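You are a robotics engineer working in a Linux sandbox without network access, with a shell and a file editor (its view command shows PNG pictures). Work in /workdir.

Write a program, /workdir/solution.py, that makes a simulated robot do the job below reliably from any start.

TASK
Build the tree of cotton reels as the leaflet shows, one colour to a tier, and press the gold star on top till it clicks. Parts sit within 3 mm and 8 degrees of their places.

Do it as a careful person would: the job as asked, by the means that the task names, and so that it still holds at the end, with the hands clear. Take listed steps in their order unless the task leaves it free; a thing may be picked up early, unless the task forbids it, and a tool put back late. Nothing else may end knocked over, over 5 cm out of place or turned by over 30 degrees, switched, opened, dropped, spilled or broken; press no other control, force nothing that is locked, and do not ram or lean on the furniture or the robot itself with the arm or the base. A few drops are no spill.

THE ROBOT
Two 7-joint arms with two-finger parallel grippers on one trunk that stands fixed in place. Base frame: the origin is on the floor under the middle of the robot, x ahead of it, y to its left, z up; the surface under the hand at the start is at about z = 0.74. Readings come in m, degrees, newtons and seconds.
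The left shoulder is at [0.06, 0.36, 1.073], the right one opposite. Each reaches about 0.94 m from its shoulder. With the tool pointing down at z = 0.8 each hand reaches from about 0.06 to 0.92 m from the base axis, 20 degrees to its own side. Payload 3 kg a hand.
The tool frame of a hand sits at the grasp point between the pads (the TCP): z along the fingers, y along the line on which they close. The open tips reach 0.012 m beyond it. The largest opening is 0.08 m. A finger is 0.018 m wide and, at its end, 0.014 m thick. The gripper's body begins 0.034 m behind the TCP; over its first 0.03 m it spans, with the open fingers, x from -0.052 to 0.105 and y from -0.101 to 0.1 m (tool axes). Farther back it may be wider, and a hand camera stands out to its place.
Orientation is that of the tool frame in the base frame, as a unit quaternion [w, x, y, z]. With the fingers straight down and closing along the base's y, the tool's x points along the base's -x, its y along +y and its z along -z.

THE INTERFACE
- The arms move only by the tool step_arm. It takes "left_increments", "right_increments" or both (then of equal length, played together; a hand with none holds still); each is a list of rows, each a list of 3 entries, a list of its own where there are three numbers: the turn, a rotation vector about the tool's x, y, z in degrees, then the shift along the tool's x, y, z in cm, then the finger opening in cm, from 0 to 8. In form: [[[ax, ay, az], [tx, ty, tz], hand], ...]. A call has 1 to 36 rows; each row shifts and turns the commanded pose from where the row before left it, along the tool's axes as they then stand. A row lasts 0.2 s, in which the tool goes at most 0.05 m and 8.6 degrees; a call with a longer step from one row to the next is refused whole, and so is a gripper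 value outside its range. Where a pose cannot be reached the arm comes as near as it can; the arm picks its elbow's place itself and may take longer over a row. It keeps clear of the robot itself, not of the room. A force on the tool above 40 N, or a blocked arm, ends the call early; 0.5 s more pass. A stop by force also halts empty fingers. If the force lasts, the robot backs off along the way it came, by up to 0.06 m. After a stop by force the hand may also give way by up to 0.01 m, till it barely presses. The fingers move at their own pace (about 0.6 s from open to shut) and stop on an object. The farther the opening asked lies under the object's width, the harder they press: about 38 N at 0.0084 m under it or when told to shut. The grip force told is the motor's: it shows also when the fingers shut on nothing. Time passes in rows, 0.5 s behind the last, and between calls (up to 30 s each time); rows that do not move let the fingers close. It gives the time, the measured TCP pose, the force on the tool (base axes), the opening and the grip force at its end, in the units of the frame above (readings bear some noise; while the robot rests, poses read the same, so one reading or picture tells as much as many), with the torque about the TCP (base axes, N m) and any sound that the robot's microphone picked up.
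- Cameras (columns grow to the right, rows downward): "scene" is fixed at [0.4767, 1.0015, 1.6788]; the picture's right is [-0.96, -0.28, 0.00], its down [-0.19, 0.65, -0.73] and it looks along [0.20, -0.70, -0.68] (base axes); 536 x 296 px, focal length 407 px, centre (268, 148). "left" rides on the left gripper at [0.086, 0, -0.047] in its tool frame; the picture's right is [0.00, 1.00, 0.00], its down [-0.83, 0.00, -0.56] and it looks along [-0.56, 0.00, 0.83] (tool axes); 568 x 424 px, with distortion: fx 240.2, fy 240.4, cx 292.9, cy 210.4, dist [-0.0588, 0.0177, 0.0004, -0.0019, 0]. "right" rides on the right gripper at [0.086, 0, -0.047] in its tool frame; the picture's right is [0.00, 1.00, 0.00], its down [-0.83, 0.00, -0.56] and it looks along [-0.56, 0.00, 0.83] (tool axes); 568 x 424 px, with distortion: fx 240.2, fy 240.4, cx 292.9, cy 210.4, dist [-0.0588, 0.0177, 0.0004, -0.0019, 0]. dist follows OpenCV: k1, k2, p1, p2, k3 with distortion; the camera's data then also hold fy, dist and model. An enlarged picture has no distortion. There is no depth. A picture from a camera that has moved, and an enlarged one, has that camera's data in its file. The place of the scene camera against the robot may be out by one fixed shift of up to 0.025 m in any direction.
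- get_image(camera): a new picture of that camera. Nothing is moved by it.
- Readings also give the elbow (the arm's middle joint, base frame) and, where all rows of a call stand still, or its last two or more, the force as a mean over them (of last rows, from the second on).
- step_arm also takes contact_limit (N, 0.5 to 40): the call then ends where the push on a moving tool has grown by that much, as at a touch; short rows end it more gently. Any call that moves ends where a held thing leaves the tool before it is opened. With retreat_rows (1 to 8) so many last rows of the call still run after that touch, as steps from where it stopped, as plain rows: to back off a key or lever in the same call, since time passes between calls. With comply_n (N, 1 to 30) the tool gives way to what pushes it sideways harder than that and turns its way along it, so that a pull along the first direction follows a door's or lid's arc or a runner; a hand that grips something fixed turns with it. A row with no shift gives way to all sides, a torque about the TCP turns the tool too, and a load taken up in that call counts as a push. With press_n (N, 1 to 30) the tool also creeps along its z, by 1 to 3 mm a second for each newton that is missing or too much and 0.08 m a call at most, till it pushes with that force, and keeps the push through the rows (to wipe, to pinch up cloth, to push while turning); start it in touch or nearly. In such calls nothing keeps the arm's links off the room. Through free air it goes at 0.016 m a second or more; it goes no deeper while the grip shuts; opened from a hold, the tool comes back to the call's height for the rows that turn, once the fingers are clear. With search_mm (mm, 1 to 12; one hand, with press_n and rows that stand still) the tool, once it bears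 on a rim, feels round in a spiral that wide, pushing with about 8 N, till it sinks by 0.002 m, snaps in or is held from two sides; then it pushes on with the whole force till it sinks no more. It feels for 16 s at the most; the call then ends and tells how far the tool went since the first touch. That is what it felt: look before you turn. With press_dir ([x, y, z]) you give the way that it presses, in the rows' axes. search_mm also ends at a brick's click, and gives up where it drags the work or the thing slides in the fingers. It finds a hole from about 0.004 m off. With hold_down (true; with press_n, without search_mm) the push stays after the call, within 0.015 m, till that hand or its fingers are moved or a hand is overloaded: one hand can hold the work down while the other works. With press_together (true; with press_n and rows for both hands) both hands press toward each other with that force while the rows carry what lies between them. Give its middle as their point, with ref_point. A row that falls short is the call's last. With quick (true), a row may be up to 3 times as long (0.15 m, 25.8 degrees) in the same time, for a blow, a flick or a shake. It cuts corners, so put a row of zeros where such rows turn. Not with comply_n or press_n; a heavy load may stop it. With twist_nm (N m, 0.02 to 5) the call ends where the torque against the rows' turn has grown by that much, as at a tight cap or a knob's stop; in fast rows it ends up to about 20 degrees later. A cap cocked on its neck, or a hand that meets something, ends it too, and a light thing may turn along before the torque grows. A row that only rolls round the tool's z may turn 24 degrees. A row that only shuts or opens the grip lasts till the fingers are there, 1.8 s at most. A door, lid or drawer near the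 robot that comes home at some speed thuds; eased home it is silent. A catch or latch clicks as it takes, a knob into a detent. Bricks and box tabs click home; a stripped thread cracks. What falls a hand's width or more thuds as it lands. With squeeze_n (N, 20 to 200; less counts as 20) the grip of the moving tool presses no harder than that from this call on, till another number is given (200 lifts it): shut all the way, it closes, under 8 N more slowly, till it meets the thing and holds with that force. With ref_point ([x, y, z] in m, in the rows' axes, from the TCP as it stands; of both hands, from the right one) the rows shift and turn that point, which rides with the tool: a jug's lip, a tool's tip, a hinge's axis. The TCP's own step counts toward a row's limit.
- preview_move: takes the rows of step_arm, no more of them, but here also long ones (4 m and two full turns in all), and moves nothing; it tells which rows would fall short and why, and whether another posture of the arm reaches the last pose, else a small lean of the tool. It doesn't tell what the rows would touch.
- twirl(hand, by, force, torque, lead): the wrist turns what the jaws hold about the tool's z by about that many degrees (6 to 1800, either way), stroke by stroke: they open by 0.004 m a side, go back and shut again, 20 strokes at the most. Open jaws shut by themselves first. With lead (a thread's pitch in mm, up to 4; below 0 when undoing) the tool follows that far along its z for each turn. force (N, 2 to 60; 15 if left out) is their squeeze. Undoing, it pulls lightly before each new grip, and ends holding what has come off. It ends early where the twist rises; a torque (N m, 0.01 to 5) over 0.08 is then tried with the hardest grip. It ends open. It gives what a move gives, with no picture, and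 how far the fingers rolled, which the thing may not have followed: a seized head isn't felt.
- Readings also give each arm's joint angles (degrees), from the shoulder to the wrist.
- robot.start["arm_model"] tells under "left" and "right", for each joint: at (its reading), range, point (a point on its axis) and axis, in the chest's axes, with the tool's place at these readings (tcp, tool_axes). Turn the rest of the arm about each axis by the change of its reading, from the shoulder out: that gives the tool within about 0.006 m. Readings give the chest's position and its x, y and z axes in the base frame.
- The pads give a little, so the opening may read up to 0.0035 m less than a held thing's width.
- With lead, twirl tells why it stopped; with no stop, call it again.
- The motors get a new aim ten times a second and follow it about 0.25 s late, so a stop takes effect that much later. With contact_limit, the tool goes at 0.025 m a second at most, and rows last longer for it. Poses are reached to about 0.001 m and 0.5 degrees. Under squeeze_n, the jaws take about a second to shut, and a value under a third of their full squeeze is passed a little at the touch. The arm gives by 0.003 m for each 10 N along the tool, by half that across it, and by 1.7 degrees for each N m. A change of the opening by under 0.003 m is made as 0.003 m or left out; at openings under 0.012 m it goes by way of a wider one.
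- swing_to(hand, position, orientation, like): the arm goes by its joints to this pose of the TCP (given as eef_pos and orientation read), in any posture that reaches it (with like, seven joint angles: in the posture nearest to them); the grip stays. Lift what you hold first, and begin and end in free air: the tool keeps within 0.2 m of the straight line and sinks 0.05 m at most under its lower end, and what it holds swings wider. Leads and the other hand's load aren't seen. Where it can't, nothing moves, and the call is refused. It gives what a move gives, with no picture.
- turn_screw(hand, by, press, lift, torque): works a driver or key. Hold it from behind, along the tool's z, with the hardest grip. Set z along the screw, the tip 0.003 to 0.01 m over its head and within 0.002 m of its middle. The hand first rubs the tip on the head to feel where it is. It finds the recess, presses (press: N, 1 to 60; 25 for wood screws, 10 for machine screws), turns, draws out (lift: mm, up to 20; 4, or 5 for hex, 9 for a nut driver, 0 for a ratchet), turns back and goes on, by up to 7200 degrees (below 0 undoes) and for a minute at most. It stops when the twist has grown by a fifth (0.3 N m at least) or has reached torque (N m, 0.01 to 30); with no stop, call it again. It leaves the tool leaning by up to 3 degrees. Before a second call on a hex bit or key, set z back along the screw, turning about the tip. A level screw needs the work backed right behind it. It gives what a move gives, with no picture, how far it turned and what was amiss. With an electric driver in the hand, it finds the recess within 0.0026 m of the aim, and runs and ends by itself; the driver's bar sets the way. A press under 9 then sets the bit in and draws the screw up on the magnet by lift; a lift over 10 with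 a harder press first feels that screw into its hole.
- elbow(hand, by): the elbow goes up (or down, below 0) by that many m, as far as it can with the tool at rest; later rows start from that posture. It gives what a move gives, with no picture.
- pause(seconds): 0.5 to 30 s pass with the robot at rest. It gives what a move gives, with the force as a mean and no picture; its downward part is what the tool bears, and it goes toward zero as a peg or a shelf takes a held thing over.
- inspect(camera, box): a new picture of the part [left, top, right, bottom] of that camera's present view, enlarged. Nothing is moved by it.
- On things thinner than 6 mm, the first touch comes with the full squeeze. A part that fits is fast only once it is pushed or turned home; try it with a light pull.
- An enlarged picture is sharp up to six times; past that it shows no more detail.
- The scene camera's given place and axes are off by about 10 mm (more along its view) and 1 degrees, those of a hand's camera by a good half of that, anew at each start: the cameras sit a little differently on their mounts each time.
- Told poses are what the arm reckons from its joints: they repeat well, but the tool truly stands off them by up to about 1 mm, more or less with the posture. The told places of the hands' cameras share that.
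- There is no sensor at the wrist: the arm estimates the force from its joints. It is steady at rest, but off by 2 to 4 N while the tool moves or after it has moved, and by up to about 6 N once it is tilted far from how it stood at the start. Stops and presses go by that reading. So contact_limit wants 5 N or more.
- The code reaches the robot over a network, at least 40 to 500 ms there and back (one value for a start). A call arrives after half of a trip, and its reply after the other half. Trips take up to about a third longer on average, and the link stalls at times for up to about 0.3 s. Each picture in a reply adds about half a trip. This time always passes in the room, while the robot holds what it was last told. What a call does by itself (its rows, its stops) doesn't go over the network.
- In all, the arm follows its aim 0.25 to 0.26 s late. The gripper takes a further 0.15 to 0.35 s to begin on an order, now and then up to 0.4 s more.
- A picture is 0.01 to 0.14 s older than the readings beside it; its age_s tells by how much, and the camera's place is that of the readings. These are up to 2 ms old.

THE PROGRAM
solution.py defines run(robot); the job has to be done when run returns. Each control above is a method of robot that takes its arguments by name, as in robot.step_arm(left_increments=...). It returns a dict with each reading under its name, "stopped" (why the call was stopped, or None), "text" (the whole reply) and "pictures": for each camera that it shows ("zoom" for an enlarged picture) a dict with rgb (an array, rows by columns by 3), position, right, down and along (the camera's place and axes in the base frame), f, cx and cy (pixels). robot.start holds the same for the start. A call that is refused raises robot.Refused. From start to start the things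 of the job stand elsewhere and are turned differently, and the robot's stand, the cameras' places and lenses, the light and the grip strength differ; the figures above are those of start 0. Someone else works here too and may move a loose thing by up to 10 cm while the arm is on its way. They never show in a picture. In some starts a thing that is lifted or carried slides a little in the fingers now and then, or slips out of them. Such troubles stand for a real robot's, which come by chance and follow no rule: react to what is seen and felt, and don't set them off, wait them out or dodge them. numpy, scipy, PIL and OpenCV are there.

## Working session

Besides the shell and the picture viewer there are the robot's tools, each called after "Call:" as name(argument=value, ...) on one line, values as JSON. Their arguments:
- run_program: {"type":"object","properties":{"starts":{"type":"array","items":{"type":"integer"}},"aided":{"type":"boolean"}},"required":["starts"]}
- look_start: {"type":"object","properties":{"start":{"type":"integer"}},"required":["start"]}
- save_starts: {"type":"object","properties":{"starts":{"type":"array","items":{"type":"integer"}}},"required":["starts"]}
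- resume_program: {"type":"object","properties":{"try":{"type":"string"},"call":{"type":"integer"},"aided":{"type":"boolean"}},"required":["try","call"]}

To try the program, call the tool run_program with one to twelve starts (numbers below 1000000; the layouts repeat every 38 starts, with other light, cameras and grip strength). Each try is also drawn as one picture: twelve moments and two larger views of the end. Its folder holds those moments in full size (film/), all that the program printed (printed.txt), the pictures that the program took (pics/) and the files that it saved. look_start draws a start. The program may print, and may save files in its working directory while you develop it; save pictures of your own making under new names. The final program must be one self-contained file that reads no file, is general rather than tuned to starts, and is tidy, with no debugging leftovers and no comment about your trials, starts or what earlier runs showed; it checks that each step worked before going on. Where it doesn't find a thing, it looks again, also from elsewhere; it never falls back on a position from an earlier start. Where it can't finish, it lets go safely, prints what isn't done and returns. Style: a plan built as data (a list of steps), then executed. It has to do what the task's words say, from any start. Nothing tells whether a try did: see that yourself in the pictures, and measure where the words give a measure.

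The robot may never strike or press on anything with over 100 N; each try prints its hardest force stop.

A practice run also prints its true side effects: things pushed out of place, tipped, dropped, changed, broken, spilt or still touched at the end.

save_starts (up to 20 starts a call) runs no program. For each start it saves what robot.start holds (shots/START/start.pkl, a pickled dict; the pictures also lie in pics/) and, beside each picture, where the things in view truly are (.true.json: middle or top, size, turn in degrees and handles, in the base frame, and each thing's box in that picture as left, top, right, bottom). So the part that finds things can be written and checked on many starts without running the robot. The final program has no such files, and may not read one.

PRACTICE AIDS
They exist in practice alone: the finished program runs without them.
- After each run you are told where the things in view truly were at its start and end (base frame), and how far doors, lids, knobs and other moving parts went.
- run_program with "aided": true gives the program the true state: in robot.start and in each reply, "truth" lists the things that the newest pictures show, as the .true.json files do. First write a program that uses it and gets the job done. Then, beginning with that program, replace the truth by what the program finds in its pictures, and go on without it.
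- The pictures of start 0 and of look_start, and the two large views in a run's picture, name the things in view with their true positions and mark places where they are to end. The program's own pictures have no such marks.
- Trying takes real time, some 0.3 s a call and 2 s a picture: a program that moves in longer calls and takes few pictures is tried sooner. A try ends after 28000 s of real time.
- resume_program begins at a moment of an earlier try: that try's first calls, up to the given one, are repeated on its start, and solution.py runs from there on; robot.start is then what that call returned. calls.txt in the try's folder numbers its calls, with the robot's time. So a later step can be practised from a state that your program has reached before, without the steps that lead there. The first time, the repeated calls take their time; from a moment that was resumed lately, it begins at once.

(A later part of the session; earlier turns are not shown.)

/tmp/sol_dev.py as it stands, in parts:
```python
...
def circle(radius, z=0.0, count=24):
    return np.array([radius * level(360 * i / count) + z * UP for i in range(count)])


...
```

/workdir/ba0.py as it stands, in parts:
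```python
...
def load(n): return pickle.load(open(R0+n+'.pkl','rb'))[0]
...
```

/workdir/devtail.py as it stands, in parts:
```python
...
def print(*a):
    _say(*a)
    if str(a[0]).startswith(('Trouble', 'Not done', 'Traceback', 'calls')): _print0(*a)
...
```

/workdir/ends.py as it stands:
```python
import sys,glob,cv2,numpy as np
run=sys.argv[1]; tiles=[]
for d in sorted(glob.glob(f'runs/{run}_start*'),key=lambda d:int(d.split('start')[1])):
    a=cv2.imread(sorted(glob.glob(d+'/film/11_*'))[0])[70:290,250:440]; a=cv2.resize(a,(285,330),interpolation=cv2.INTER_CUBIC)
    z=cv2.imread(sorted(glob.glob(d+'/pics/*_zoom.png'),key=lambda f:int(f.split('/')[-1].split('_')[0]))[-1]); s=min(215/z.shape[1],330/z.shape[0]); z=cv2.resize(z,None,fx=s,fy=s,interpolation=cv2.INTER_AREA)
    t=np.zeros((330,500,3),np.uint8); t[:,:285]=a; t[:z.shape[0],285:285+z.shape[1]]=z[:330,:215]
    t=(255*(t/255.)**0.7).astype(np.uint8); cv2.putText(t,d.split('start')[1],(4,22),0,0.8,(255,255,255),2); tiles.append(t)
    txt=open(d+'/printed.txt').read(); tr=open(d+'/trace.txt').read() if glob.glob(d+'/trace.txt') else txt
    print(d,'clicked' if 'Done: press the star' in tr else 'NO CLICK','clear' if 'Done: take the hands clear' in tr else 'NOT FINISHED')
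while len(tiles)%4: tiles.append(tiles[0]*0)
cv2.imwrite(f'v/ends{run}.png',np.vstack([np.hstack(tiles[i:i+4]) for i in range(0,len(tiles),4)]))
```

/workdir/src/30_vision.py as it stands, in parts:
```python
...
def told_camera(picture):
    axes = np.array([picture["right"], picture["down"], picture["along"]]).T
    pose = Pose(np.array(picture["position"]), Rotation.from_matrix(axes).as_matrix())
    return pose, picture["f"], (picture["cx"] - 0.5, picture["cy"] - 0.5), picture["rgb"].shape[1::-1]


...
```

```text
truly, at the end (base frame, m): tree base middle [0.746, 0.121, 0.779], turned -90.0 degrees; green cotton reel middle [0.699, 0.061, 0.784], turned -72.0 degrees; green cotton reel middle [0.699, 0.18, 0.784], turned 15.0 degrees; green cotton reel middle [0.814, 0.088, 0.784], turned 16.0 degrees; green cotton reel middle [0.67, 0.12, 0.784], turned 60.0 degrees; green cotton reel middle [0.763, 0.046, 0.784], turned 58.0 degrees; green cotton reel middle [0.814, 0.154, 0.784], turned 69.0 degrees; green cotton reel middle [0.763, 0.195, 0.784], turned 169.0 degrees; large round tier middle [0.746, 0.121, 0.839], turned -90.0 degrees; red cotton reel middle [0.729, 0.067, 0.837], turned -127.0 degrees; red cotton reel middle [0.728, 0.174, 0.837], turned -73.0 degrees; red cotton reel middle [0.791, 0.088, 0.837], turned -35.0 degrees; red cotton reel middle [0.689, 0.121, 0.837], turned -8.0 degrees; red cotton reel middle [0.791, 0.154, 0.837], turned 62.0 degrees; small round tier middle [0.746, 0.121, 0.891], turned -89.0 degrees; white cotton reel middle [0.763, 0.152, 0.889], turned 152.0 degrees
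Done: find the base
Done: find the parts
Done: put green reel 1 on the base
Done: put green reel 2 on the base
Done: put green reel 3 on the base
Done: put green reel 4 on the base
Done: put green reel 5 on the base
Done: put green reel 6 on the base
Done: put green reel 7 on the base
Done: see that the base has all its reels
Done: put the large tier on the post of the base
Done: line the large tier up with the base
Done: put red reel 1 on the large tier
Done: put red reel 2 on the large tier
Done: put red reel 3 on the large tier
Trouble: the red reel has slipped out of the fingers
Done: put red reel 4 on the large tier
Done: put red reel 5 on the large tier
Done: see that the large tier has all its reels
Done: put the small tier on the post of the large tier
Done: line the small tier up with the base
Done: put white reel 1 on the small tier
Done: put white reel 2 on the small tier
Done: put white reel 3 on the small tier
Done: see that the small tier has all its reels
Done: put the star on the post of the small tier
Done: press the star till it clicks
Done: take the hands clear

start 66: the program ran to its end; ended at 966 s after 685 calls; force stops 0; side effects: none; picture: runs/023_start66/film.png
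truly, at the start (base frame, m): tree base middle [0.747, 0.12, 0.779], turned -90.0 degrees; green cotton reel middle [0.598, 0.41, 0.762], turned -48.0 degrees; green cotton reel middle [0.591, 0.332, 0.762], turned -17.0 degrees; green cotton reel middle [0.621, 0.267, 0.762], turned 25.0 degrees; green cotton reel middle [0.666, 0.394, 0.762], turned 59.0 degrees; green cotton reel middle [0.662, 0.334, 0.762], turned 81.0 degrees; green cotton reel middle [0.685, 0.264, 0.762], turned 119.0 degrees; green cotton reel middle [0.823, 0.423, 0.762], turned 173.0 degrees; large round tier middle [0.845, 0.312, 0.772], turned -82.0 degrees; red cotton reel middle [0.587, -0.173, 0.762], turned -113.0 degrees; red cotton reel middle [0.586, -0.104, 0.762], turned -84.0 degrees; red cotton reel middle [0.601, -0.04, 0.762], turned -32.0 degrees; red cotton reel middle [0.646, -0.189, 0.762], turned -4.0 degrees; red cotton reel middle [0.673, -0.086, 0.762], turned 15.0 degrees; small round tier middle [0.865, -0.035, 0.772], turned -70.0 degrees; white cotton reel middle [0.756, -0.028, 0.762], turned 107.0 degrees
truly, at the end (base frame, m): tree base middle [0.745, 0.121, 0.779], turned -90.0 degrees; green cotton reel middle [0.698, 0.062, 0.784], turned -48.0 degrees; green cotton reel middle [0.761, 0.195, 0.784], turned -1.0 degrees; green cotton reel middle [0.813, 0.089, 0.784], turned -5.0 degrees; green cotton reel middle [0.698, 0.181, 0.784], turned 46.0 degrees; green cotton reel middle [0.762, 0.048, 0.784], turned 38.0 degrees; green cotton reel middle [0.813, 0.154, 0.784], turned 119.0 degrees; green cotton reel middle [0.669, 0.121, 0.784], turned 37.0 degrees; large round tier middle [0.745, 0.121, 0.839], turned -89.0 degrees; red cotton reel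 middle [0.688, 0.121, 0.837], turned -69.0 degrees; red cotton reel middle [0.727, 0.175, 0.837], turned -71.0 degrees; red cotton reel middle [0.79, 0.089, 0.837], turned -16.0 degrees; red cotton reel middle [0.728, 0.067, 0.837], turned 13.0 degrees; red cotton reel middle [0.789, 0.154, 0.837], turned 60.0 degrees; small round tier middle [0.745, 0.121, 0.891], turned -91.0 degrees; white cotton reel middle [0.763, 0.151, 0.889], turned 60.0 degrees
Done: find the base
Done: find the parts
Done: put green reel 1 on the base
Done: put green reel 2 on the base
Done: put green reel 3 on the base
Done: put green reel 4 on the base
Done: put green reel 5 on the base
Done: put green reel 6 on the base
Done: put green reel 7 on the base
Done: see that the base has all its reels
Done: put the large tier on the post of the base
Done: line the large tier up with the base
Done: put red reel 1 on the large tier
Done: put red reel 2 on the large tier
Done: put red reel 3 on the large tier
Done: put red reel 4 on the large tier
Done: put red reel 5 on the large tier
Done: see that the large tier has all its reels
Done: put the small tier on the post of the large tier
Done: line the small tier up with the base
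Done: put white reel 1 on the small tier
Done: put white reel 2 on the small tier
Done: put white reel 3 on the small tier
Done: see that the small tier has all its reels
Done: put the star on the post of the small tier
Done: press the star till it clicks
Done: take the hands clear

start 67: the program ran to its end; ended at 964 s after 651 calls; force stops 0; side effects: none; picture: runs/023_start67/film.png
truly, at the start (base frame, m): tree base middle [0.747, 0.12, 0.779], turned -90.0 degrees; green cotton reel middle [0.594, 0.4, 0.762], turned -44.0 degrees; green cotton reel middle [0.609, 0.325, 0.762], turned -10.0 degrees; green cotton reel middle [0.611, 0.25, 0.762], turned 31.0 degrees; green cotton reel middle [0.672, 0.392, 0.762], turned 68.0 degrees; green cotton reel middle [0.732, 0.329, 0.762], turned 110.0 degrees; green cotton reel middle [0.706, 0.257, 0.762], turned 133.0 degrees; green cotton reel middle [0.746, 0.406, 0.762], turned 177.0 degrees; large round tier middle [0.868, 0.301, 0.772], turned -93.0 degrees; red cotton reel middle [0.741, -0.031, 0.762], turned -91.0 degrees; red cotton reel middle [0.614, -0.098, 0.762], turned -67.0 degrees; red cotton reel middle [0.611, 0.028, 0.762], turned -36.0 degrees; red cotton reel middle [0.588, -0.16, 0.762], turned -19.0 degrees; red cotton reel middle [0.677, -0.099, 0.762], turned 41.0 degrees; small round tier middle [0.889, -0.042, 0.772], turned -80.0 degrees; white cotton reel middle [0.771, -0.095, 0.762], turned 129.0 degrees
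truly, at the end (base frame, m): tree base middle [0.746, 0.12, 0.779], turned -89.0 degrees; green cotton reel middle [0.671, 0.119, 0.784], turned -115.0 degrees; green cotton reel middle [0.762, 0.194, 0.784], turned -11.0 degrees; green cotton reel middle [0.764, 0.047, 0.784], turned -36.0 degrees; green cotton reel middle [0.698, 0.178, 0.784], turned 54.0 degrees; green cotton reel middle [0.815, 0.088, 0.784], turned 50.0 degrees; green cotton reel middle [0.814, 0.154, 0.784], turned 148.0 degrees; green cotton reel middle [0.7, 0.06, 0.784], turned 163.0 degrees; large round tier middle [0.746, 0.12, 0.839], turned -89.0 degrees; red cotton reel middle [0.791, 0.088, 0.837], turned -77.0 degrees; red cotton reel middle [0.73, 0.066, 0.837], turned -69.0 degrees; red cotton reel middle [0.791, 0.153, 0.837], turned -53.0 degrees; red cotton reel middle [0.69, 0.119, 0.837], turned 25.0 degrees; red cotton reel middle [0.729, 0.173, 0.837], turned 38.0 degrees; small round tier middle [0.746, 0.12, 0.891], turned -88.0 degrees; white cotton reel middle [0.763, 0.151, 0.889], turned 56.0 degrees
Done: find the base
Done: find the parts
Done: put green reel 1 on the base
Done: put green reel 2 on the base
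Trouble: the green reel has slipped out of the fingers
Done: put green reel 3 on the base
Done: put green reel 4 on the base
Done: put green reel 5 on the base
Done: put green reel 6 on the base
Done: put green reel 7 on the base
Done: see that the base has all its reels
Done: put the large tier on the post of the base
Done: line the large tier up with the base
Done: put red reel 1 on the large tier
Done: put red reel 2 on the large tier
Done: put red reel 3 on the large tier
Done: put red reel 4 on the large tier
Done: put red reel 5 on the large tier
Done: see that the large tier has all its reels
Done: put the small tier on the post of the large tier
Done: line the small tier up with the base
Done: put white reel 1 on the small tier
Done: put white reel 2 on the small tier
Done: put white reel 3 on the small tier
Done: see that the small tier has all its reels
Done: put the star on the post of the small tier
Done: press the star till it clicks
Done: take the hands clear

start 68: the program ran to its end; ended at 1467 s after 760 calls; force stops 0; side effects: none; picture: runs/023_start68/film.png
truly, at the start (base frame, m): tree base middle [0.747, 0.12, 0.779], turned -90.0 degrees; green cotton reel middle [0.606, 0.397, 0.762], turned -56.0 degrees; green cotton reel middle [0.628, 0.331, 0.762], turned -8.0 degrees; green cotton reel middle [0.608, 0.228, 0.762], turned 26.0 degrees; green cotton reel middle [0.668, 0.396, 0.762], turned 43.0 degrees; green cotton reel middle [0.689, 0.342, 0.762], turned 90.0 degrees; green cotton reel middle [0.677, 0.26, 0.762], turned 122.0 degrees; green cotton reel middle [0.729, 0.397, 0.762], turned 178.0 degrees; large round tier middle [0.845, 0.309, 0.772], turned -78.0 degrees; red cotton reel middle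 [0.61, -0.196, 0.762], turned -110.0 degrees; red cotton reel middle [0.612, -0.098, 0.762], turned -109.0 degrees; red cotton reel middle [0.611, 0.051, 0.762], turned -44.0 degrees; red cotton reel middle [0.734, -0.025, 0.762], turned 18.0 degrees; red cotton reel middle [0.677, -0.096, 0.762], turned 21.0 degrees; small round tier middle [0.877, -0.032, 0.772], turned -75.0 degrees; white cotton reel middle [0.759, -0.081, 0.762], turned 93.0 degrees
truly, at the end (base frame, m): tree base middle [0.746, 0.121, 0.779], turned -90.0 degrees; green cotton reel middle [0.671, 0.121, 0.784], turned -131.0 degrees; green cotton reel middle [0.764, 0.047, 0.784], turned -10.0 degrees; green cotton reel middle [0.815, 0.088, 0.784], turned 26.0 degrees; green cotton reel middle [0.763, 0.195, 0.784], turned -1.0 degrees; green cotton reel middle [0.699, 0.18, 0.784], turned 134.0 degrees; green cotton reel middle [0.815, 0.154, 0.784], turned 125.0 degrees; green cotton reel middle [0.699, 0.061, 0.784], turned 163.0 degrees; large round tier middle [0.746, 0.121, 0.839], turned -89.0 degrees; red cotton reel middle [0.73, 0.067, 0.837], turned -107.0 degrees; red cotton reel middle [0.792, 0.089, 0.837], turned -86.0 degrees; red cotton reel middle [0.791, 0.155, 0.837], turned 36.0 degrees; red cotton reel middle [0.728, 0.173, 0.837], turned 24.0 degrees; small round tier middle [0.746, 0.121, 0.891], turned -90.0 degrees; white cotton reel middle [0.764, 0.09, 0.889], turned 76.0 degrees; white cotton reel middle [0.71, 0.121, 0.889], turned 170.0 degrees
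Done: find the base
Done: find the parts
Done: put green reel 1 on the base
Done: put green reel 2 on the base
Done: put green reel 3 on the base
Trouble: the fingers have not closed on the green reel
Done: put green reel 4 on the base
Done: put green reel 5 on the base
Done: put green reel 6 on the base
Trouble: the green reel has slipped out of the fingers
Done: put green reel 7 on the base
Done: see that the base has all its reels
Done: put the large tier on the post of the base
Done: line the large tier up with the base
Done: put red reel 1 on the large tier
Done: put red reel 2 on the large tier
Done: put red reel 3 on the large tier
Done: put red reel 4 on the large tier
Done: put red reel 5 on the large tier
Done: see that the large tier has all its reels
Done: put the small tier on the post of the large tier
Done: line the small tier up with the base
Done: put white reel 1 on the small tier
Done: put white reel 2 on the small tier
Trouble: the white reel has slipped out of the fingers
Done: put white reel 3 on the small tier
Done: see that the small tier has all its reels
Done: put the star on the post of the small tier
Done: press the star till it clicks
Done: take the hands clear

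start 69: the program ran to its end; ended at 1075 s after 696 calls; force stops 0; side effects: none; picture: runs/023_start69/film.png
truly, at the start (base frame, m): tree base middle [0.747, 0.12, 0.779], turned -90.0 degrees; green cotton reel middle [0.586, 0.394, 0.762], turned -53.0 degrees; green cotton reel middle [0.615, 0.334, 0.762], turned -19.0 degrees; green cotton reel middle [0.61, 0.183, 0.762], turned -4.0 degrees; green cotton reel middle [0.67, 0.412, 0.762], turned 74.0 degrees; green cotton reel middle [0.738, 0.338, 0.762], turned 125.0 degrees; green cotton reel middle [0.612, 0.247, 0.762], turned 114.0 degrees; green cotton reel middle [0.735, 0.401, 0.762], turned 173.0 degrees; large round tier middle [0.897, 0.337, 0.772], turned -72.0 degrees; red cotton reel middle [0.624, -0.189, 0.762], turned -128.0 degrees; red cotton reel middle [0.594, -0.09, 0.762], turned -88.0 degrees; red cotton reel middle [0.607, 0.016, 0.762], turned -74.0 degrees; red cotton reel middle [0.681, -0.158, 0.762], turned -6.0 degrees; red cotton reel middle [0.666, -0.105, 0.762], turned 7.0 degrees; small round tier middle [0.877, -0.038, 0.772], turned -74.0 degrees; white cotton reel middle [0.731, -0.039, 0.762], turned 93.0 degrees
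truly, at the end (base frame, m): tree base middle [0.746, 0.121, 0.779], turned -90.0 degrees; green cotton reel middle [0.698, 0.061, 0.784], turned -70.0 degrees; green cotton reel middle [0.763, 0.194, 0.784], turned 5.0 degrees; green cotton reel middle [0.814, 0.088, 0.784], turned -5.0 degrees; green cotton reel middle [0.67, 0.121, 0.784], turned 45.0 degrees; green cotton reel middle [0.814, 0.154, 0.784], turned 80.0 degrees; green cotton reel middle [0.762, 0.047, 0.784], turned 113.0 degrees; green cotton reel middle [0.698, 0.18, 0.784], turned 70.0 degrees; large round tier middle [0.745, 0.121, 0.839], turned -89.0 degrees; red cotton reel middle [0.69, 0.12, 0.837], turned -143.0 degrees; red cotton reel middle [0.727, 0.174, 0.837], turned -89.0 degrees; red cotton reel middle [0.79, 0.154, 0.837], turned 17.0 degrees; red cotton reel middle [0.729, 0.067, 0.837], turned 10.0 degrees; red cotton reel middle [0.791, 0.089, 0.837], turned 7.0 degrees; small round tier middle [0.745, 0.121, 0.891], turned -90.0 degrees; white cotton reel middle [0.763, 0.09, 0.889], turned 108.0 degrees
Done: find the base
Done: find the parts
Done: put green reel 1 on the base
Done: put green reel 2 on the base
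Done: put green reel 3 on the base
Trouble: the green reel has slipped out of the fingers
Done: put green reel 4 on the base
Trouble: the green reel has slipped out of the fingers
Done: put green reel 5 on the base
Done: put green reel 6 on the base
Done: put green reel 7 on the base
Done: see that the base has all its reels
Done: put the large tier on the post of the base
Done: line the large tier up with the base
Done: put red reel 1 on the large tier
Done: put red reel 2 on the large tier
Done: put red reel 3 on the large tier
Done: put red reel 4 on the large tier
Done: put red reel 5 on the large tier
Done: see that the large tier has all its reels
Done: put the small tier on the post of the large tier
Done: line the small tier up with the base
Done: put white reel 1 on the small tier
Done: put white reel 2 on the small tier
Done: put white reel 3 on the small tier
Done: see that the small tier has all its reels
Done: put the star on the post of the small tier
Done: press the star till it clicks
Done: take the hands clear

start 70: the program ran to its end; ended at 1082 s after 728 calls; force stops 0; side effects: none; picture: runs/023_start70/film.png
truly, at the start (base frame, m): tree base middle [0.747, 0.12, 0.779], turned -90.0 degrees; green cotton reel middle [0.592, 0.404, 0.762], turned -53.0 degrees; green cotton reel middle [0.738, 0.261, 0.762], turned -2.0 degrees; green cotton reel middle [0.589, 0.214, 0.762], turned 27.0 degrees; green cotton reel middle [0.6, 0.333, 0.762], turned 70.0 degrees; green cotton reel middle [0.714, 0.326, 0.762], turned 96.0 degrees; green cotton reel middle [0.658, 0.289, 0.762], turned 129.0 degrees; green cotton reel middle [0.665, 0.403, 0.762], turned 176.0 degrees; large round tier middle [0.876, 0.319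, 0.772], turned -66.0 degrees; red cotton reel middle [0.752, -0.033, 0.762], turned -111.0 degrees; red cotton reel middle [0.595, -0.133, 0.762], turned -70.0 degrees; red cotton reel middle [0.611, 0.072, 0.762], turned -24.0 degrees; red cotton reel middle [0.671, -0.201, 0.762], turned -11.0 degrees; red cotton reel middle [0.807, -0.147, 0.762], turned 32.0 degrees; small round tier middle [0.865, -0.035, 0.772], turned -70.0 degrees; white cotton reel middle [0.698, -0.09, 0.762], turned 118.0 degrees
truly, at the end (base frame, m): tree base middle [0.745, 0.121, 0.779], turned -90.0 degrees; green cotton reel middle [0.669, 0.12, 0.784], turned -130.0 degrees; green cotton reel middle [0.814, 0.154, 0.784], turned 85.0 degrees; green cotton reel middle [0.762, 0.047, 0.784], turned 27.0 degrees; green cotton reel middle [0.698, 0.18, 0.784], turned 85.0 degrees; green cotton reel middle [0.762, 0.195, 0.784], turned 94.0 degrees; green cotton reel middle [0.814, 0.088, 0.784], turned 100.0 degrees; green cotton reel middle [0.699, 0.061, 0.784], turned 163.0 degrees; large round tier middle [0.745, 0.121, 0.839], turned -91.0 degrees; red cotton reel middle [0.791, 0.153, 0.837], turned -81.0 degrees; red cotton reel middle [0.727, 0.067, 0.837], turned -10.0 degrees; red cotton reel middle [0.79, 0.088, 0.837], turned -85.0 degrees; red cotton reel middle [0.689, 0.121, 0.837], turned 28.0 degrees; red cotton reel middle [0.729, 0.175, 0.837], turned -12.0 degrees; small round tier middle [0.745, 0.121, 0.891], turned -89.0 degrees; white cotton reel middle [0.763, 0.089, 0.889], turned 119.0 degrees
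Done: find the base
Done: find the parts
Done: put green reel 1 on the base
Done: put green reel 2 on the base
Done: put green reel 3 on the base
Done: put green reel 4 on the base
Done: put green reel 5 on the base
Done: put green reel 6 on the base
Done: put green reel 7 on the base
Done: see that the base has all its reels
Done: put the large tier on the post of the base
Done: line the large tier up with the base
Done: put red reel 1 on the large tier
Done: put red reel 2 on the large tier
Done: put red reel 3 on the large tier
Done: put red reel 4 on the large tier
Trouble: the red reel is no longer where it was
Done: put red reel 5 on the large tier
Done: see that the large tier has all its reels
Done: put the small tier on the post of the large tier
Done: line the small tier up with the base
Done: put white reel 1 on the small tier
Done: put white reel 2 on the small tier
Done: put white reel 3 on the small tier
Done: see that the small tier has all its reels
Done: put the star on the post of the small tier
Done: press the star till it clicks
Done: take the hands clear

start 71: the program ran to its end; ended at 1229 s after 671 calls; force stops 0; side effects: none; picture: runs/023_start71/film.png
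truly, at the start (base frame, m): tree base middle [0.747, 0.12, 0.779], turned -90.0 degrees; green cotton reel middle [0.609, 0.409, 0.762], turned -51.0 degrees; green cotton reel middle [0.61, 0.351, 0.762], turned -13.0 degrees; green cotton reel middle [0.608, 0.246, 0.762], turned 48.0 degrees; green cotton reel middle [0.682, 0.393, 0.762], turned 56.0 degrees; green cotton reel middle [0.674, 0.325, 0.762], turned 83.0 degrees; green cotton reel middle [0.608, 0.173, 0.762], turned 114.0 degrees; green cotton reel middle [0.728, 0.337, 0.762], turned -176.0 degrees; large round tier middle [0.868, 0.328, 0.772], turned -66.0 degrees; red cotton reel middle [0.62, -0.184, 0.762], turned -92.0 degrees; red cotton reel middle [0.583, -0.088, 0.762], turned -79.0 degrees; red cotton reel middle [0.598, -0.013, 0.762], turned -54.0 degrees; red cotton reel middle [0.676, -0.171, 0.762], turned -12.0 degrees; red cotton reel middle [0.662, -0.112, 0.762], turned 0.0 degrees; small round tier middle [0.865, -0.035, 0.772], turned -70.0 degrees; white cotton reel middle [0.752, -0.032, 0.762], turned 90.0 degrees
truly, at the end (base frame, m): tree base middle [0.746, 0.121, 0.779], turned -90.0 degrees; green cotton reel middle [0.67, 0.12, 0.784], turned -95.0 degrees; green cotton reel middle [0.698, 0.18, 0.784], turned 17.0 degrees; green cotton reel middle [0.814, 0.088, 0.784], turned 46.0 degrees; green cotton reel middle [0.698, 0.062, 0.784], turned 41.0 degrees; green cotton reel middle [0.763, 0.046, 0.784], turned 38.0 degrees; green cotton reel middle [0.814, 0.154, 0.784], turned 128.0 degrees; green cotton reel middle [0.763, 0.195, 0.784], turned 169.0 degrees; large round tier middle [0.746, 0.121, 0.839], turned -91.0 degrees; red cotton reel middle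 [0.69, 0.122, 0.837], turned -108.0 degrees; red cotton reel middle [0.73, 0.175, 0.837], turned -83.0 degrees; red cotton reel middle [0.792, 0.153, 0.837], turned -87.0 degrees; red cotton reel middle [0.728, 0.068, 0.837], turned 2.0 degrees; red cotton reel middle [0.79, 0.088, 0.837], turned -5.0 degrees; small round tier middle [0.746, 0.121, 0.891], turned -89.0 degrees; white cotton reel middle [0.764, 0.09, 0.889], turned 94.0 degrees
Done: find the base
Done: find the parts
Done: put green reel 1 on the base
Done: put green reel 2 on the base
Done: put green reel 3 on the base
Done: put green reel 4 on the base
Done: put green reel 5 on the base
Done: put green reel 6 on the base
Done: put green reel 7 on the base
Done: see that the base has all its reels
Done: put the large tier on the post of the base
Done: line the large tier up with the base
Done: put red reel 1 on the large tier
Done: put red reel 2 on the large tier
Done: put red reel 3 on the large tier
Done: put red reel 4 on the large tier
Done: put red reel 5 on the large tier
Done: see that the large tier has all its reels
Done: put the small tier on the post of the large tier
Done: line the small tier up with the base
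Done: put white reel 1 on the small tier
Done: put white reel 2 on the small tier
Done: put white reel 3 on the small tier
Done: see that the small tier has all its reels
Done: put the star on the post of the small tier
Done: press the star till it clicks
Done: take the hands clear

start 72: the program ran to its end; ended at 891 s after 625 calls; force stops 0; side effects: none; picture: runs/023_start72/film.png
truly, at the start (base frame, m): tree base middle [0.747, 0.12, 0.779], turned -90.0 degrees; green cotton reel middle [0.619, 0.393, 0.762], turned -46.0 degrees; green cotton reel middle [0.614, 0.326, 0.762], turned -20.0 degrees; green cotton reel middle [0.602, 0.264, 0.762], turned 2.0 degrees; green cotton reel middle [0.686, 0.393, 0.762], turned 57.0 degrees; green cotton reel middle [0.693, 0.328, 0.762], turned 72.0 degrees; green cotton reel middle [0.605, 0.175, 0.762], turned 151.0 degrees; green cotton reel middle [0.745, 0.398, 0.762], turned 169.0 degrees; large round tier middle [0.849, 0.315, 0.772], turned -70.0 degrees; red cotton reel middle [0.622, -0.15, 0.762], turned -80.0 degrees; red cotton reel middle [0.588, -0.087, 0.762], turned -90.0 degrees; red cotton reel middle [0.61, -0.032, 0.762], turned -42.0 degrees; red cotton reel middle [0.677, -0.189, 0.762], turned -17.0 degrees; red cotton reel middle [0.75, -0.024, 0.762], turned 8.0 degrees; small round tier middle [0.865, -0.035, 0.772], turned -70.0 degrees; white cotton reel middle [0.72, -0.099, 0.762], turned 96.0 degrees
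truly, at the end (base frame, m): tree base middle [0.745, 0.121, 0.779], turned -90.0 degrees; green cotton reel middle [0.697, 0.061, 0.784], turned -60.0 degrees; green cotton reel middle [0.761, 0.195, 0.784], turned 8.0 degrees; green cotton reel middle [0.762, 0.047, 0.784], turned -42.0 degrees; green cotton reel middle [0.697, 0.18, 0.784], turned 43.0 degrees; green cotton reel middle [0.813, 0.088, 0.784], turned 115.0 degrees; green cotton reel middle [0.813, 0.154, 0.784], turned 151.0 degrees; green cotton reel middle [0.669, 0.121, 0.784], turned 110.0 degrees; large round tier middle [0.745, 0.121, 0.839], turned -89.0 degrees; red cotton reel middle [0.728, 0.067, 0.837], turned -20.0 degrees; red cotton reel middle [0.727, 0.174, 0.837], turned -90.0 degrees; red cotton reel middle [0.79, 0.089, 0.837], turned -10.0 degrees; red cotton reel middle [0.688, 0.12, 0.837], turned -32.0 degrees; red cotton reel middle [0.789, 0.154, 0.837], turned 39.0 degrees; small round tier middle [0.745, 0.121, 0.891], turned -90.0 degrees; white cotton reel middle [0.763, 0.153, 0.889], turned 35.0 degrees
Done: find the base
Done: find the parts
Done: put green reel 1 on the base
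Done: put green reel 2 on the base
Done: put green reel 3 on the base
Done: put green reel 4 on the base
Done: put green reel 5 on the base
Done: put green reel 6 on the base
Done: put green reel 7 on the base
Done: see that the base has all its reels
Done: put the large tier on the post of the base
Done: line the large tier up with the base
Done: put red reel 1 on the large tier
Done: put red reel 2 on the large tier
Done: put red reel 3 on the large tier
Done: put red reel 4 on the large tier
Done: put red reel 5 on the large tier
Done: see that the large tier has all its reels
Done: put the small tier on the post of the large tier
Done: line the small tier up with the base
Done: put white reel 1 on the small tier
Done: put white reel 2 on the small tier
Done: put white reel 3 on the small tier
Done: see that the small tier has all its reels
Done: put the star on the post of the small tier
Done: press the star till it clicks
Done: take the hands clear

start 73: the program ran to its end; ended at 1241 s after 749 calls; force stops 0; side effects: none; picture: runs/023_start73/film.png
truly, at the start (base frame, m): tree base middle [0.747, 0.12, 0.779], turned -90.0 degrees; green cotton reel middle [0.617, 0.409, 0.762], turned -75.0 degrees; green cotton reel middle [0.596, 0.334, 0.762], turned -2.0 degrees; green cotton reel middle [0.614, 0.231, 0.762], turned -5.0 degrees; green cotton reel middle [0.692, 0.392, 0.762], turned 92.0 degrees; green cotton reel middle [0.688, 0.328, 0.762], turned 101.0 degrees; green cotton reel middle [0.725, 0.265, 0.762], turned 136.0 degrees; green cotton reel middle [0.741, 0.389, 0.762], turned 175.0 degrees; large round tier middle [0.854, 0.332, 0.772], turned -78.0 degrees; red cotton reel middle [0.623, -0.194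, 0.762], turned -141.0 degrees; red cotton reel middle [0.609, -0.13, 0.762], turned -71.0 degrees; red cotton reel middle [0.601, 0.051, 0.762], turned -70.0 degrees; red cotton reel middle [0.678, -0.163, 0.762], turned -1.0 degrees; red cotton reel middle [0.679, -0.088, 0.762], turned 24.0 degrees; small round tier middle [0.865, -0.035, 0.772], turned -70.0 degrees; white cotton reel middle [0.757, -0.07, 0.762], turned 101.0 degrees
truly, at the end (base frame, m): tree base middle [0.746, 0.12, 0.779], turned -90.0 degrees; green cotton reel middle [0.67, 0.121, 0.784], turned -150.0 degrees; green cotton reel middle [0.699, 0.18, 0.784], turned -31.0 degrees; green cotton reel middle [0.814, 0.088, 0.784], turned -21.0 degrees; green cotton reel middle [0.763, 0.046, 0.784], turned 45.0 degrees; green cotton reel middle [0.764, 0.194, 0.784], turned 105.0 degrees; green cotton reel middle [0.814, 0.153, 0.784], turned 137.0 degrees; green cotton reel middle [0.699, 0.061, 0.784], turned 130.0 degrees; large round tier middle [0.746, 0.121, 0.839], turned -91.0 degrees; red cotton reel middle [0.69, 0.122, 0.837], turned -160.0 degrees; red cotton reel middle [0.73, 0.174, 0.837], turned -73.0 degrees; red cotton reel middle [0.792, 0.153, 0.837], turned -73.0 degrees; red cotton reel middle [0.728, 0.068, 0.837], turned 7.0 degrees; red cotton reel middle [0.791, 0.087, 0.837], turned 23.0 degrees; small round tier middle [0.746, 0.12, 0.891], turned -90.0 degrees; white cotton reel middle [0.764, 0.09, 0.889], turned 101.0 degrees
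Done: find the base
Done: find the parts
Done: put green reel 1 on the base
Done: put green reel 2 on the base
Trouble: the fingers have not closed on the green reel
Done: put green reel 3 on the base
Done: put green reel 4 on the base
Done: put green reel 5 on the base
Trouble: the green reel has slipped out of the fingers
Done: put green reel 6 on the base
Done: put green reel 7 on the base
Done: see that the base has all its reels
Trouble: the large tier has slipped out of the fingers
Done: put the large tier on the post of the base
Done: line the large tier up with the base
Done: put red reel 1 on the large tier
Done: put red reel 2 on the large tier
Done: put red reel 3 on the large tier
Done: put red reel 4 on the large tier
Done: put red reel 5 on the large tier
Done: see that the large tier has all its reels
Done: put the small tier on the post of the large tier
Done: line the small tier up with the base
Done: put white reel 1 on the small tier
Done: put white reel 2 on the small tier
Done: put white reel 3 on the small tier
Done: see that the small tier has all its reels
Done: put the star on the post of the small tier
Done: press the star till it clicks
Done: take the hands clear
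```

```bash
cd /workdir && python ends.py 023
```

```text
runs/023_start62 clicked clear
runs/023_start63 clicked clear
runs/023_start64 clicked clear
runs/023_start65 clicked clear
runs/023_start66 clicked clear
runs/023_start67 clicked clear
runs/023_start68 clicked clear
runs/023_start69 clicked clear
runs/023_start70 clicked clear
runs/023_start71 clicked clear
runs/023_start72 clicked clear
runs/023_start73 clicked clear
```

View /workdir/v/ends023.png

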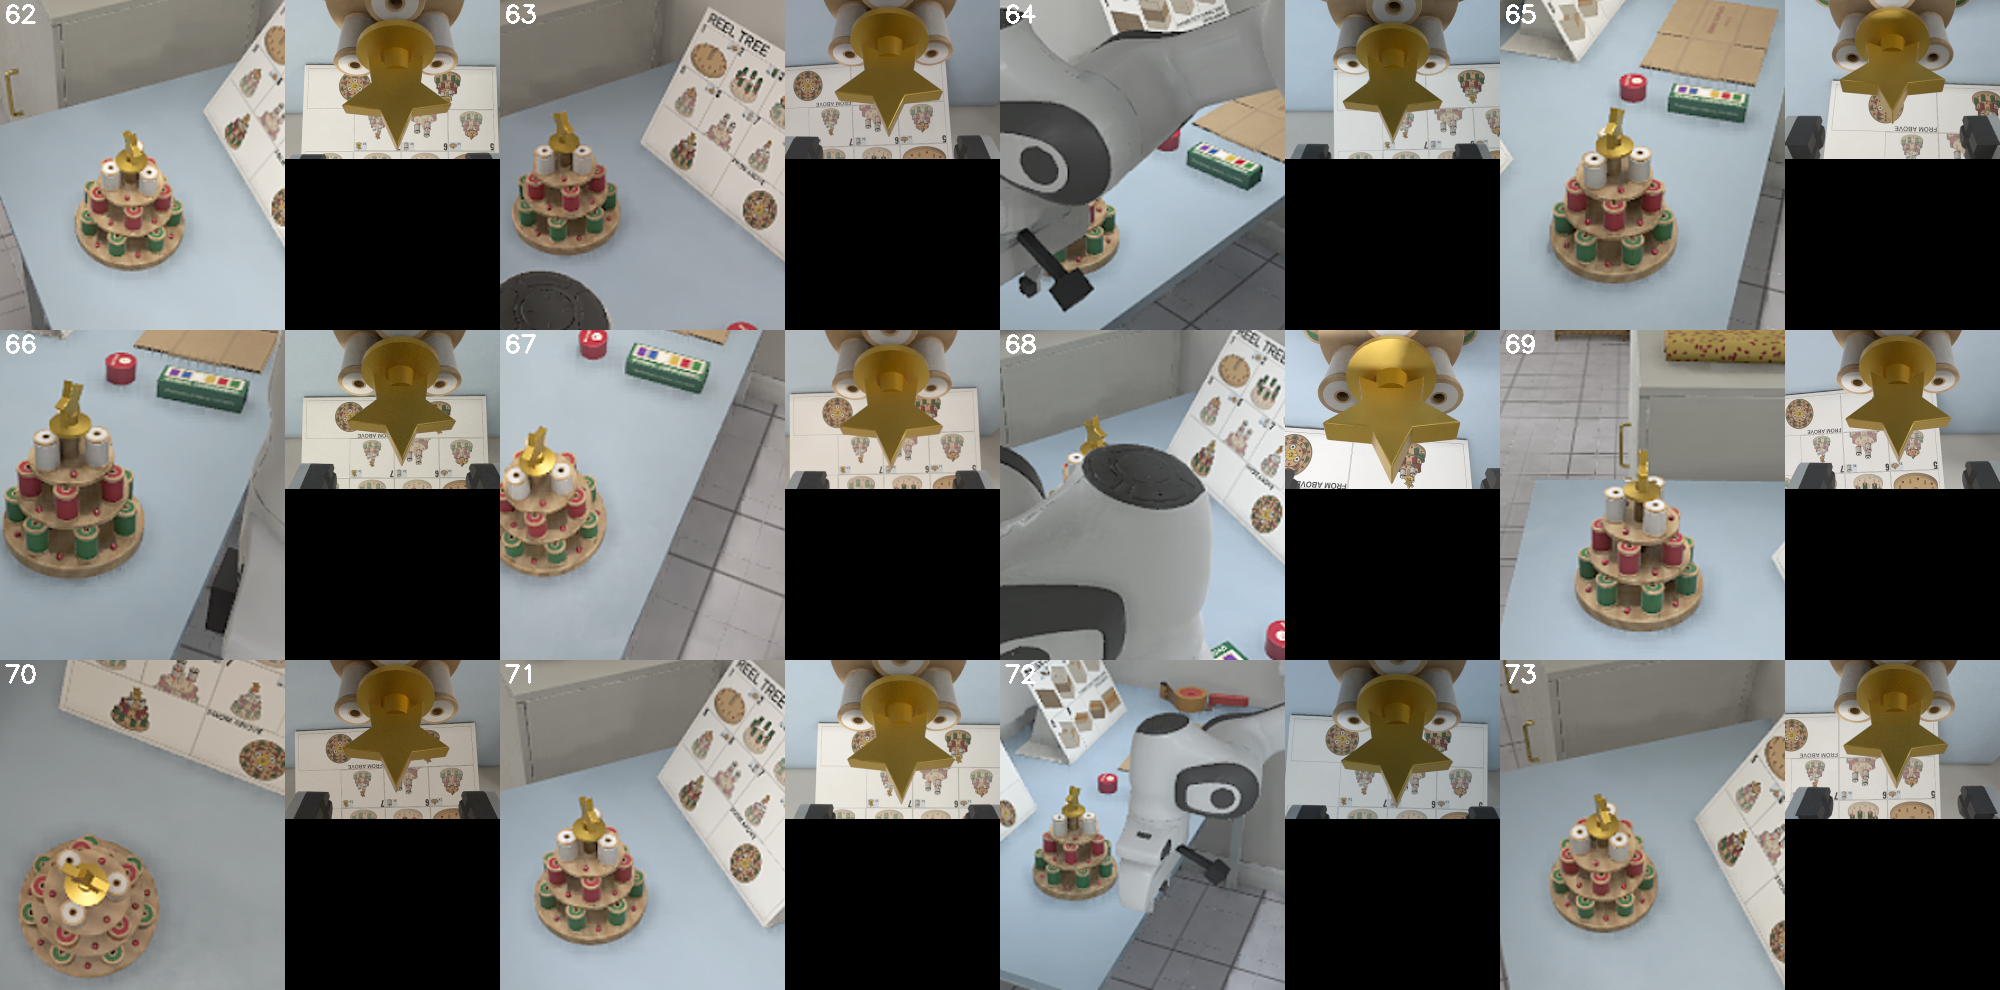

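```bash
cd /workdir && ls runs/023_start68 runs/023_start68/film && ls runs/023_start68/pics | tail -30 && tail -15 runs/023_start68/calls.txt
```

```text
runs/023_start68:
calls.txt
film
film.png
pics
printed.txt
solution.py

runs/023_start68/film:
00_0s.png
01_49s.png
02_88s.png
03_144s.png
04_228s.png
05_356s.png
06_494s.png
07_680s.png
08_838s.png
09_1032s.png
10_1208s.png
11_1467s.png
749_zoom.json
749_zoom.png
754_zoom.json
754_zoom.png
757_zoom.json
757_zoom.png
763_zoom.json
763_zoom.png
766_zoom.json
766_zoom.png
775_zoom.json
775_zoom.png
778_zoom.json
778_zoom.png
783_zoom.json
783_zoom.png
786_zoom.json
786_zoom.png
795_zoom.json
795_zoom.png
802_zoom.json
802_zoom.png
808_zoom.json
808_zoom.png
811_zoom.json
811_zoom.png
813_zoom.json
813_zoom.png
822_zoom.json
822_zoom.png
746 1443.5 s pause
747 1444.1 s inspect
748 1446.2 s pause
749 1446.8 s inspect
750 1449.0 s step_arm
751 1450.8 s step_arm
752 1452.0 s step_arm
753 1454.7 s step_arm
754 1455.9 s step_arm
755 1457.7 s step_arm
756 1459.0 s step_arm
757 1460.6 s pause
758 1461.1 s inspect
759 1465.7 s step_arm
760 1466.9 s swing_to
```

View /workdir/runs/023_start68/film.png

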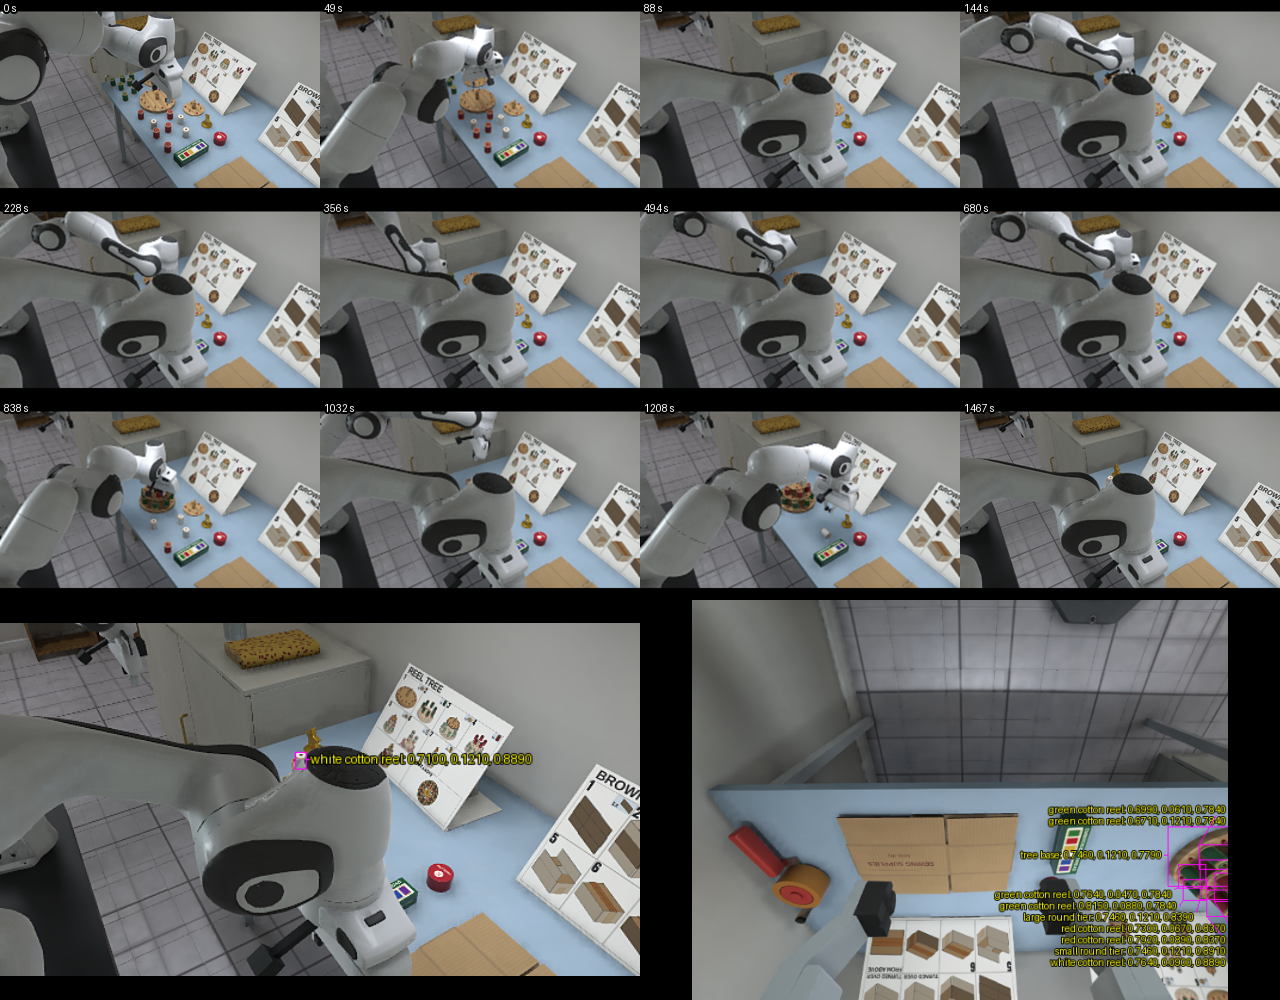

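```bash
cd /workdir && cat > t23.py <<'E'
import glob, json, cv2, numpy as np
d='runs/023_start68/pics/'
fs=sorted(glob.glob(d+'*_zoom.json'))
P=np.array([0.690,0.121,0.845])
out=[]
for f in fs[-45:]:
    j=json.load(open(f)); im=cv2.imread(f.replace('.json','.png'))
    p=np.array(j['position']); R=np.array([j['right'],j['down'],j['along']])
    l=R@(P-p); 
    if l[2]<=0: continue
    u=l[0]/l[2]*j['f']+j['cx']; v=l[1]/l[2]*j['f']+j['cy']
    if 0<u<im.shape[1] and 0<v<im.shape[0]:
        cv2.circle(im,(int(u),int(v)),30,(255,255,0),2)
        im=cv2.resize(im,(480,360)); cv2.putText(im,f.split('/')[-1][:3],(4,22),0,0.8,(255,255,255),2)
        out.append(im)
print(len(out))
out=out[-12:]
while len(out)%4: out.append(np.zeros_like(out[0]))
cv2.imwrite('v/red68.png',np.vstack([np.hstack(out[i:i+4]) for i in range(0,len(out),4)]))
E
python t23.py
```

```text
8
```

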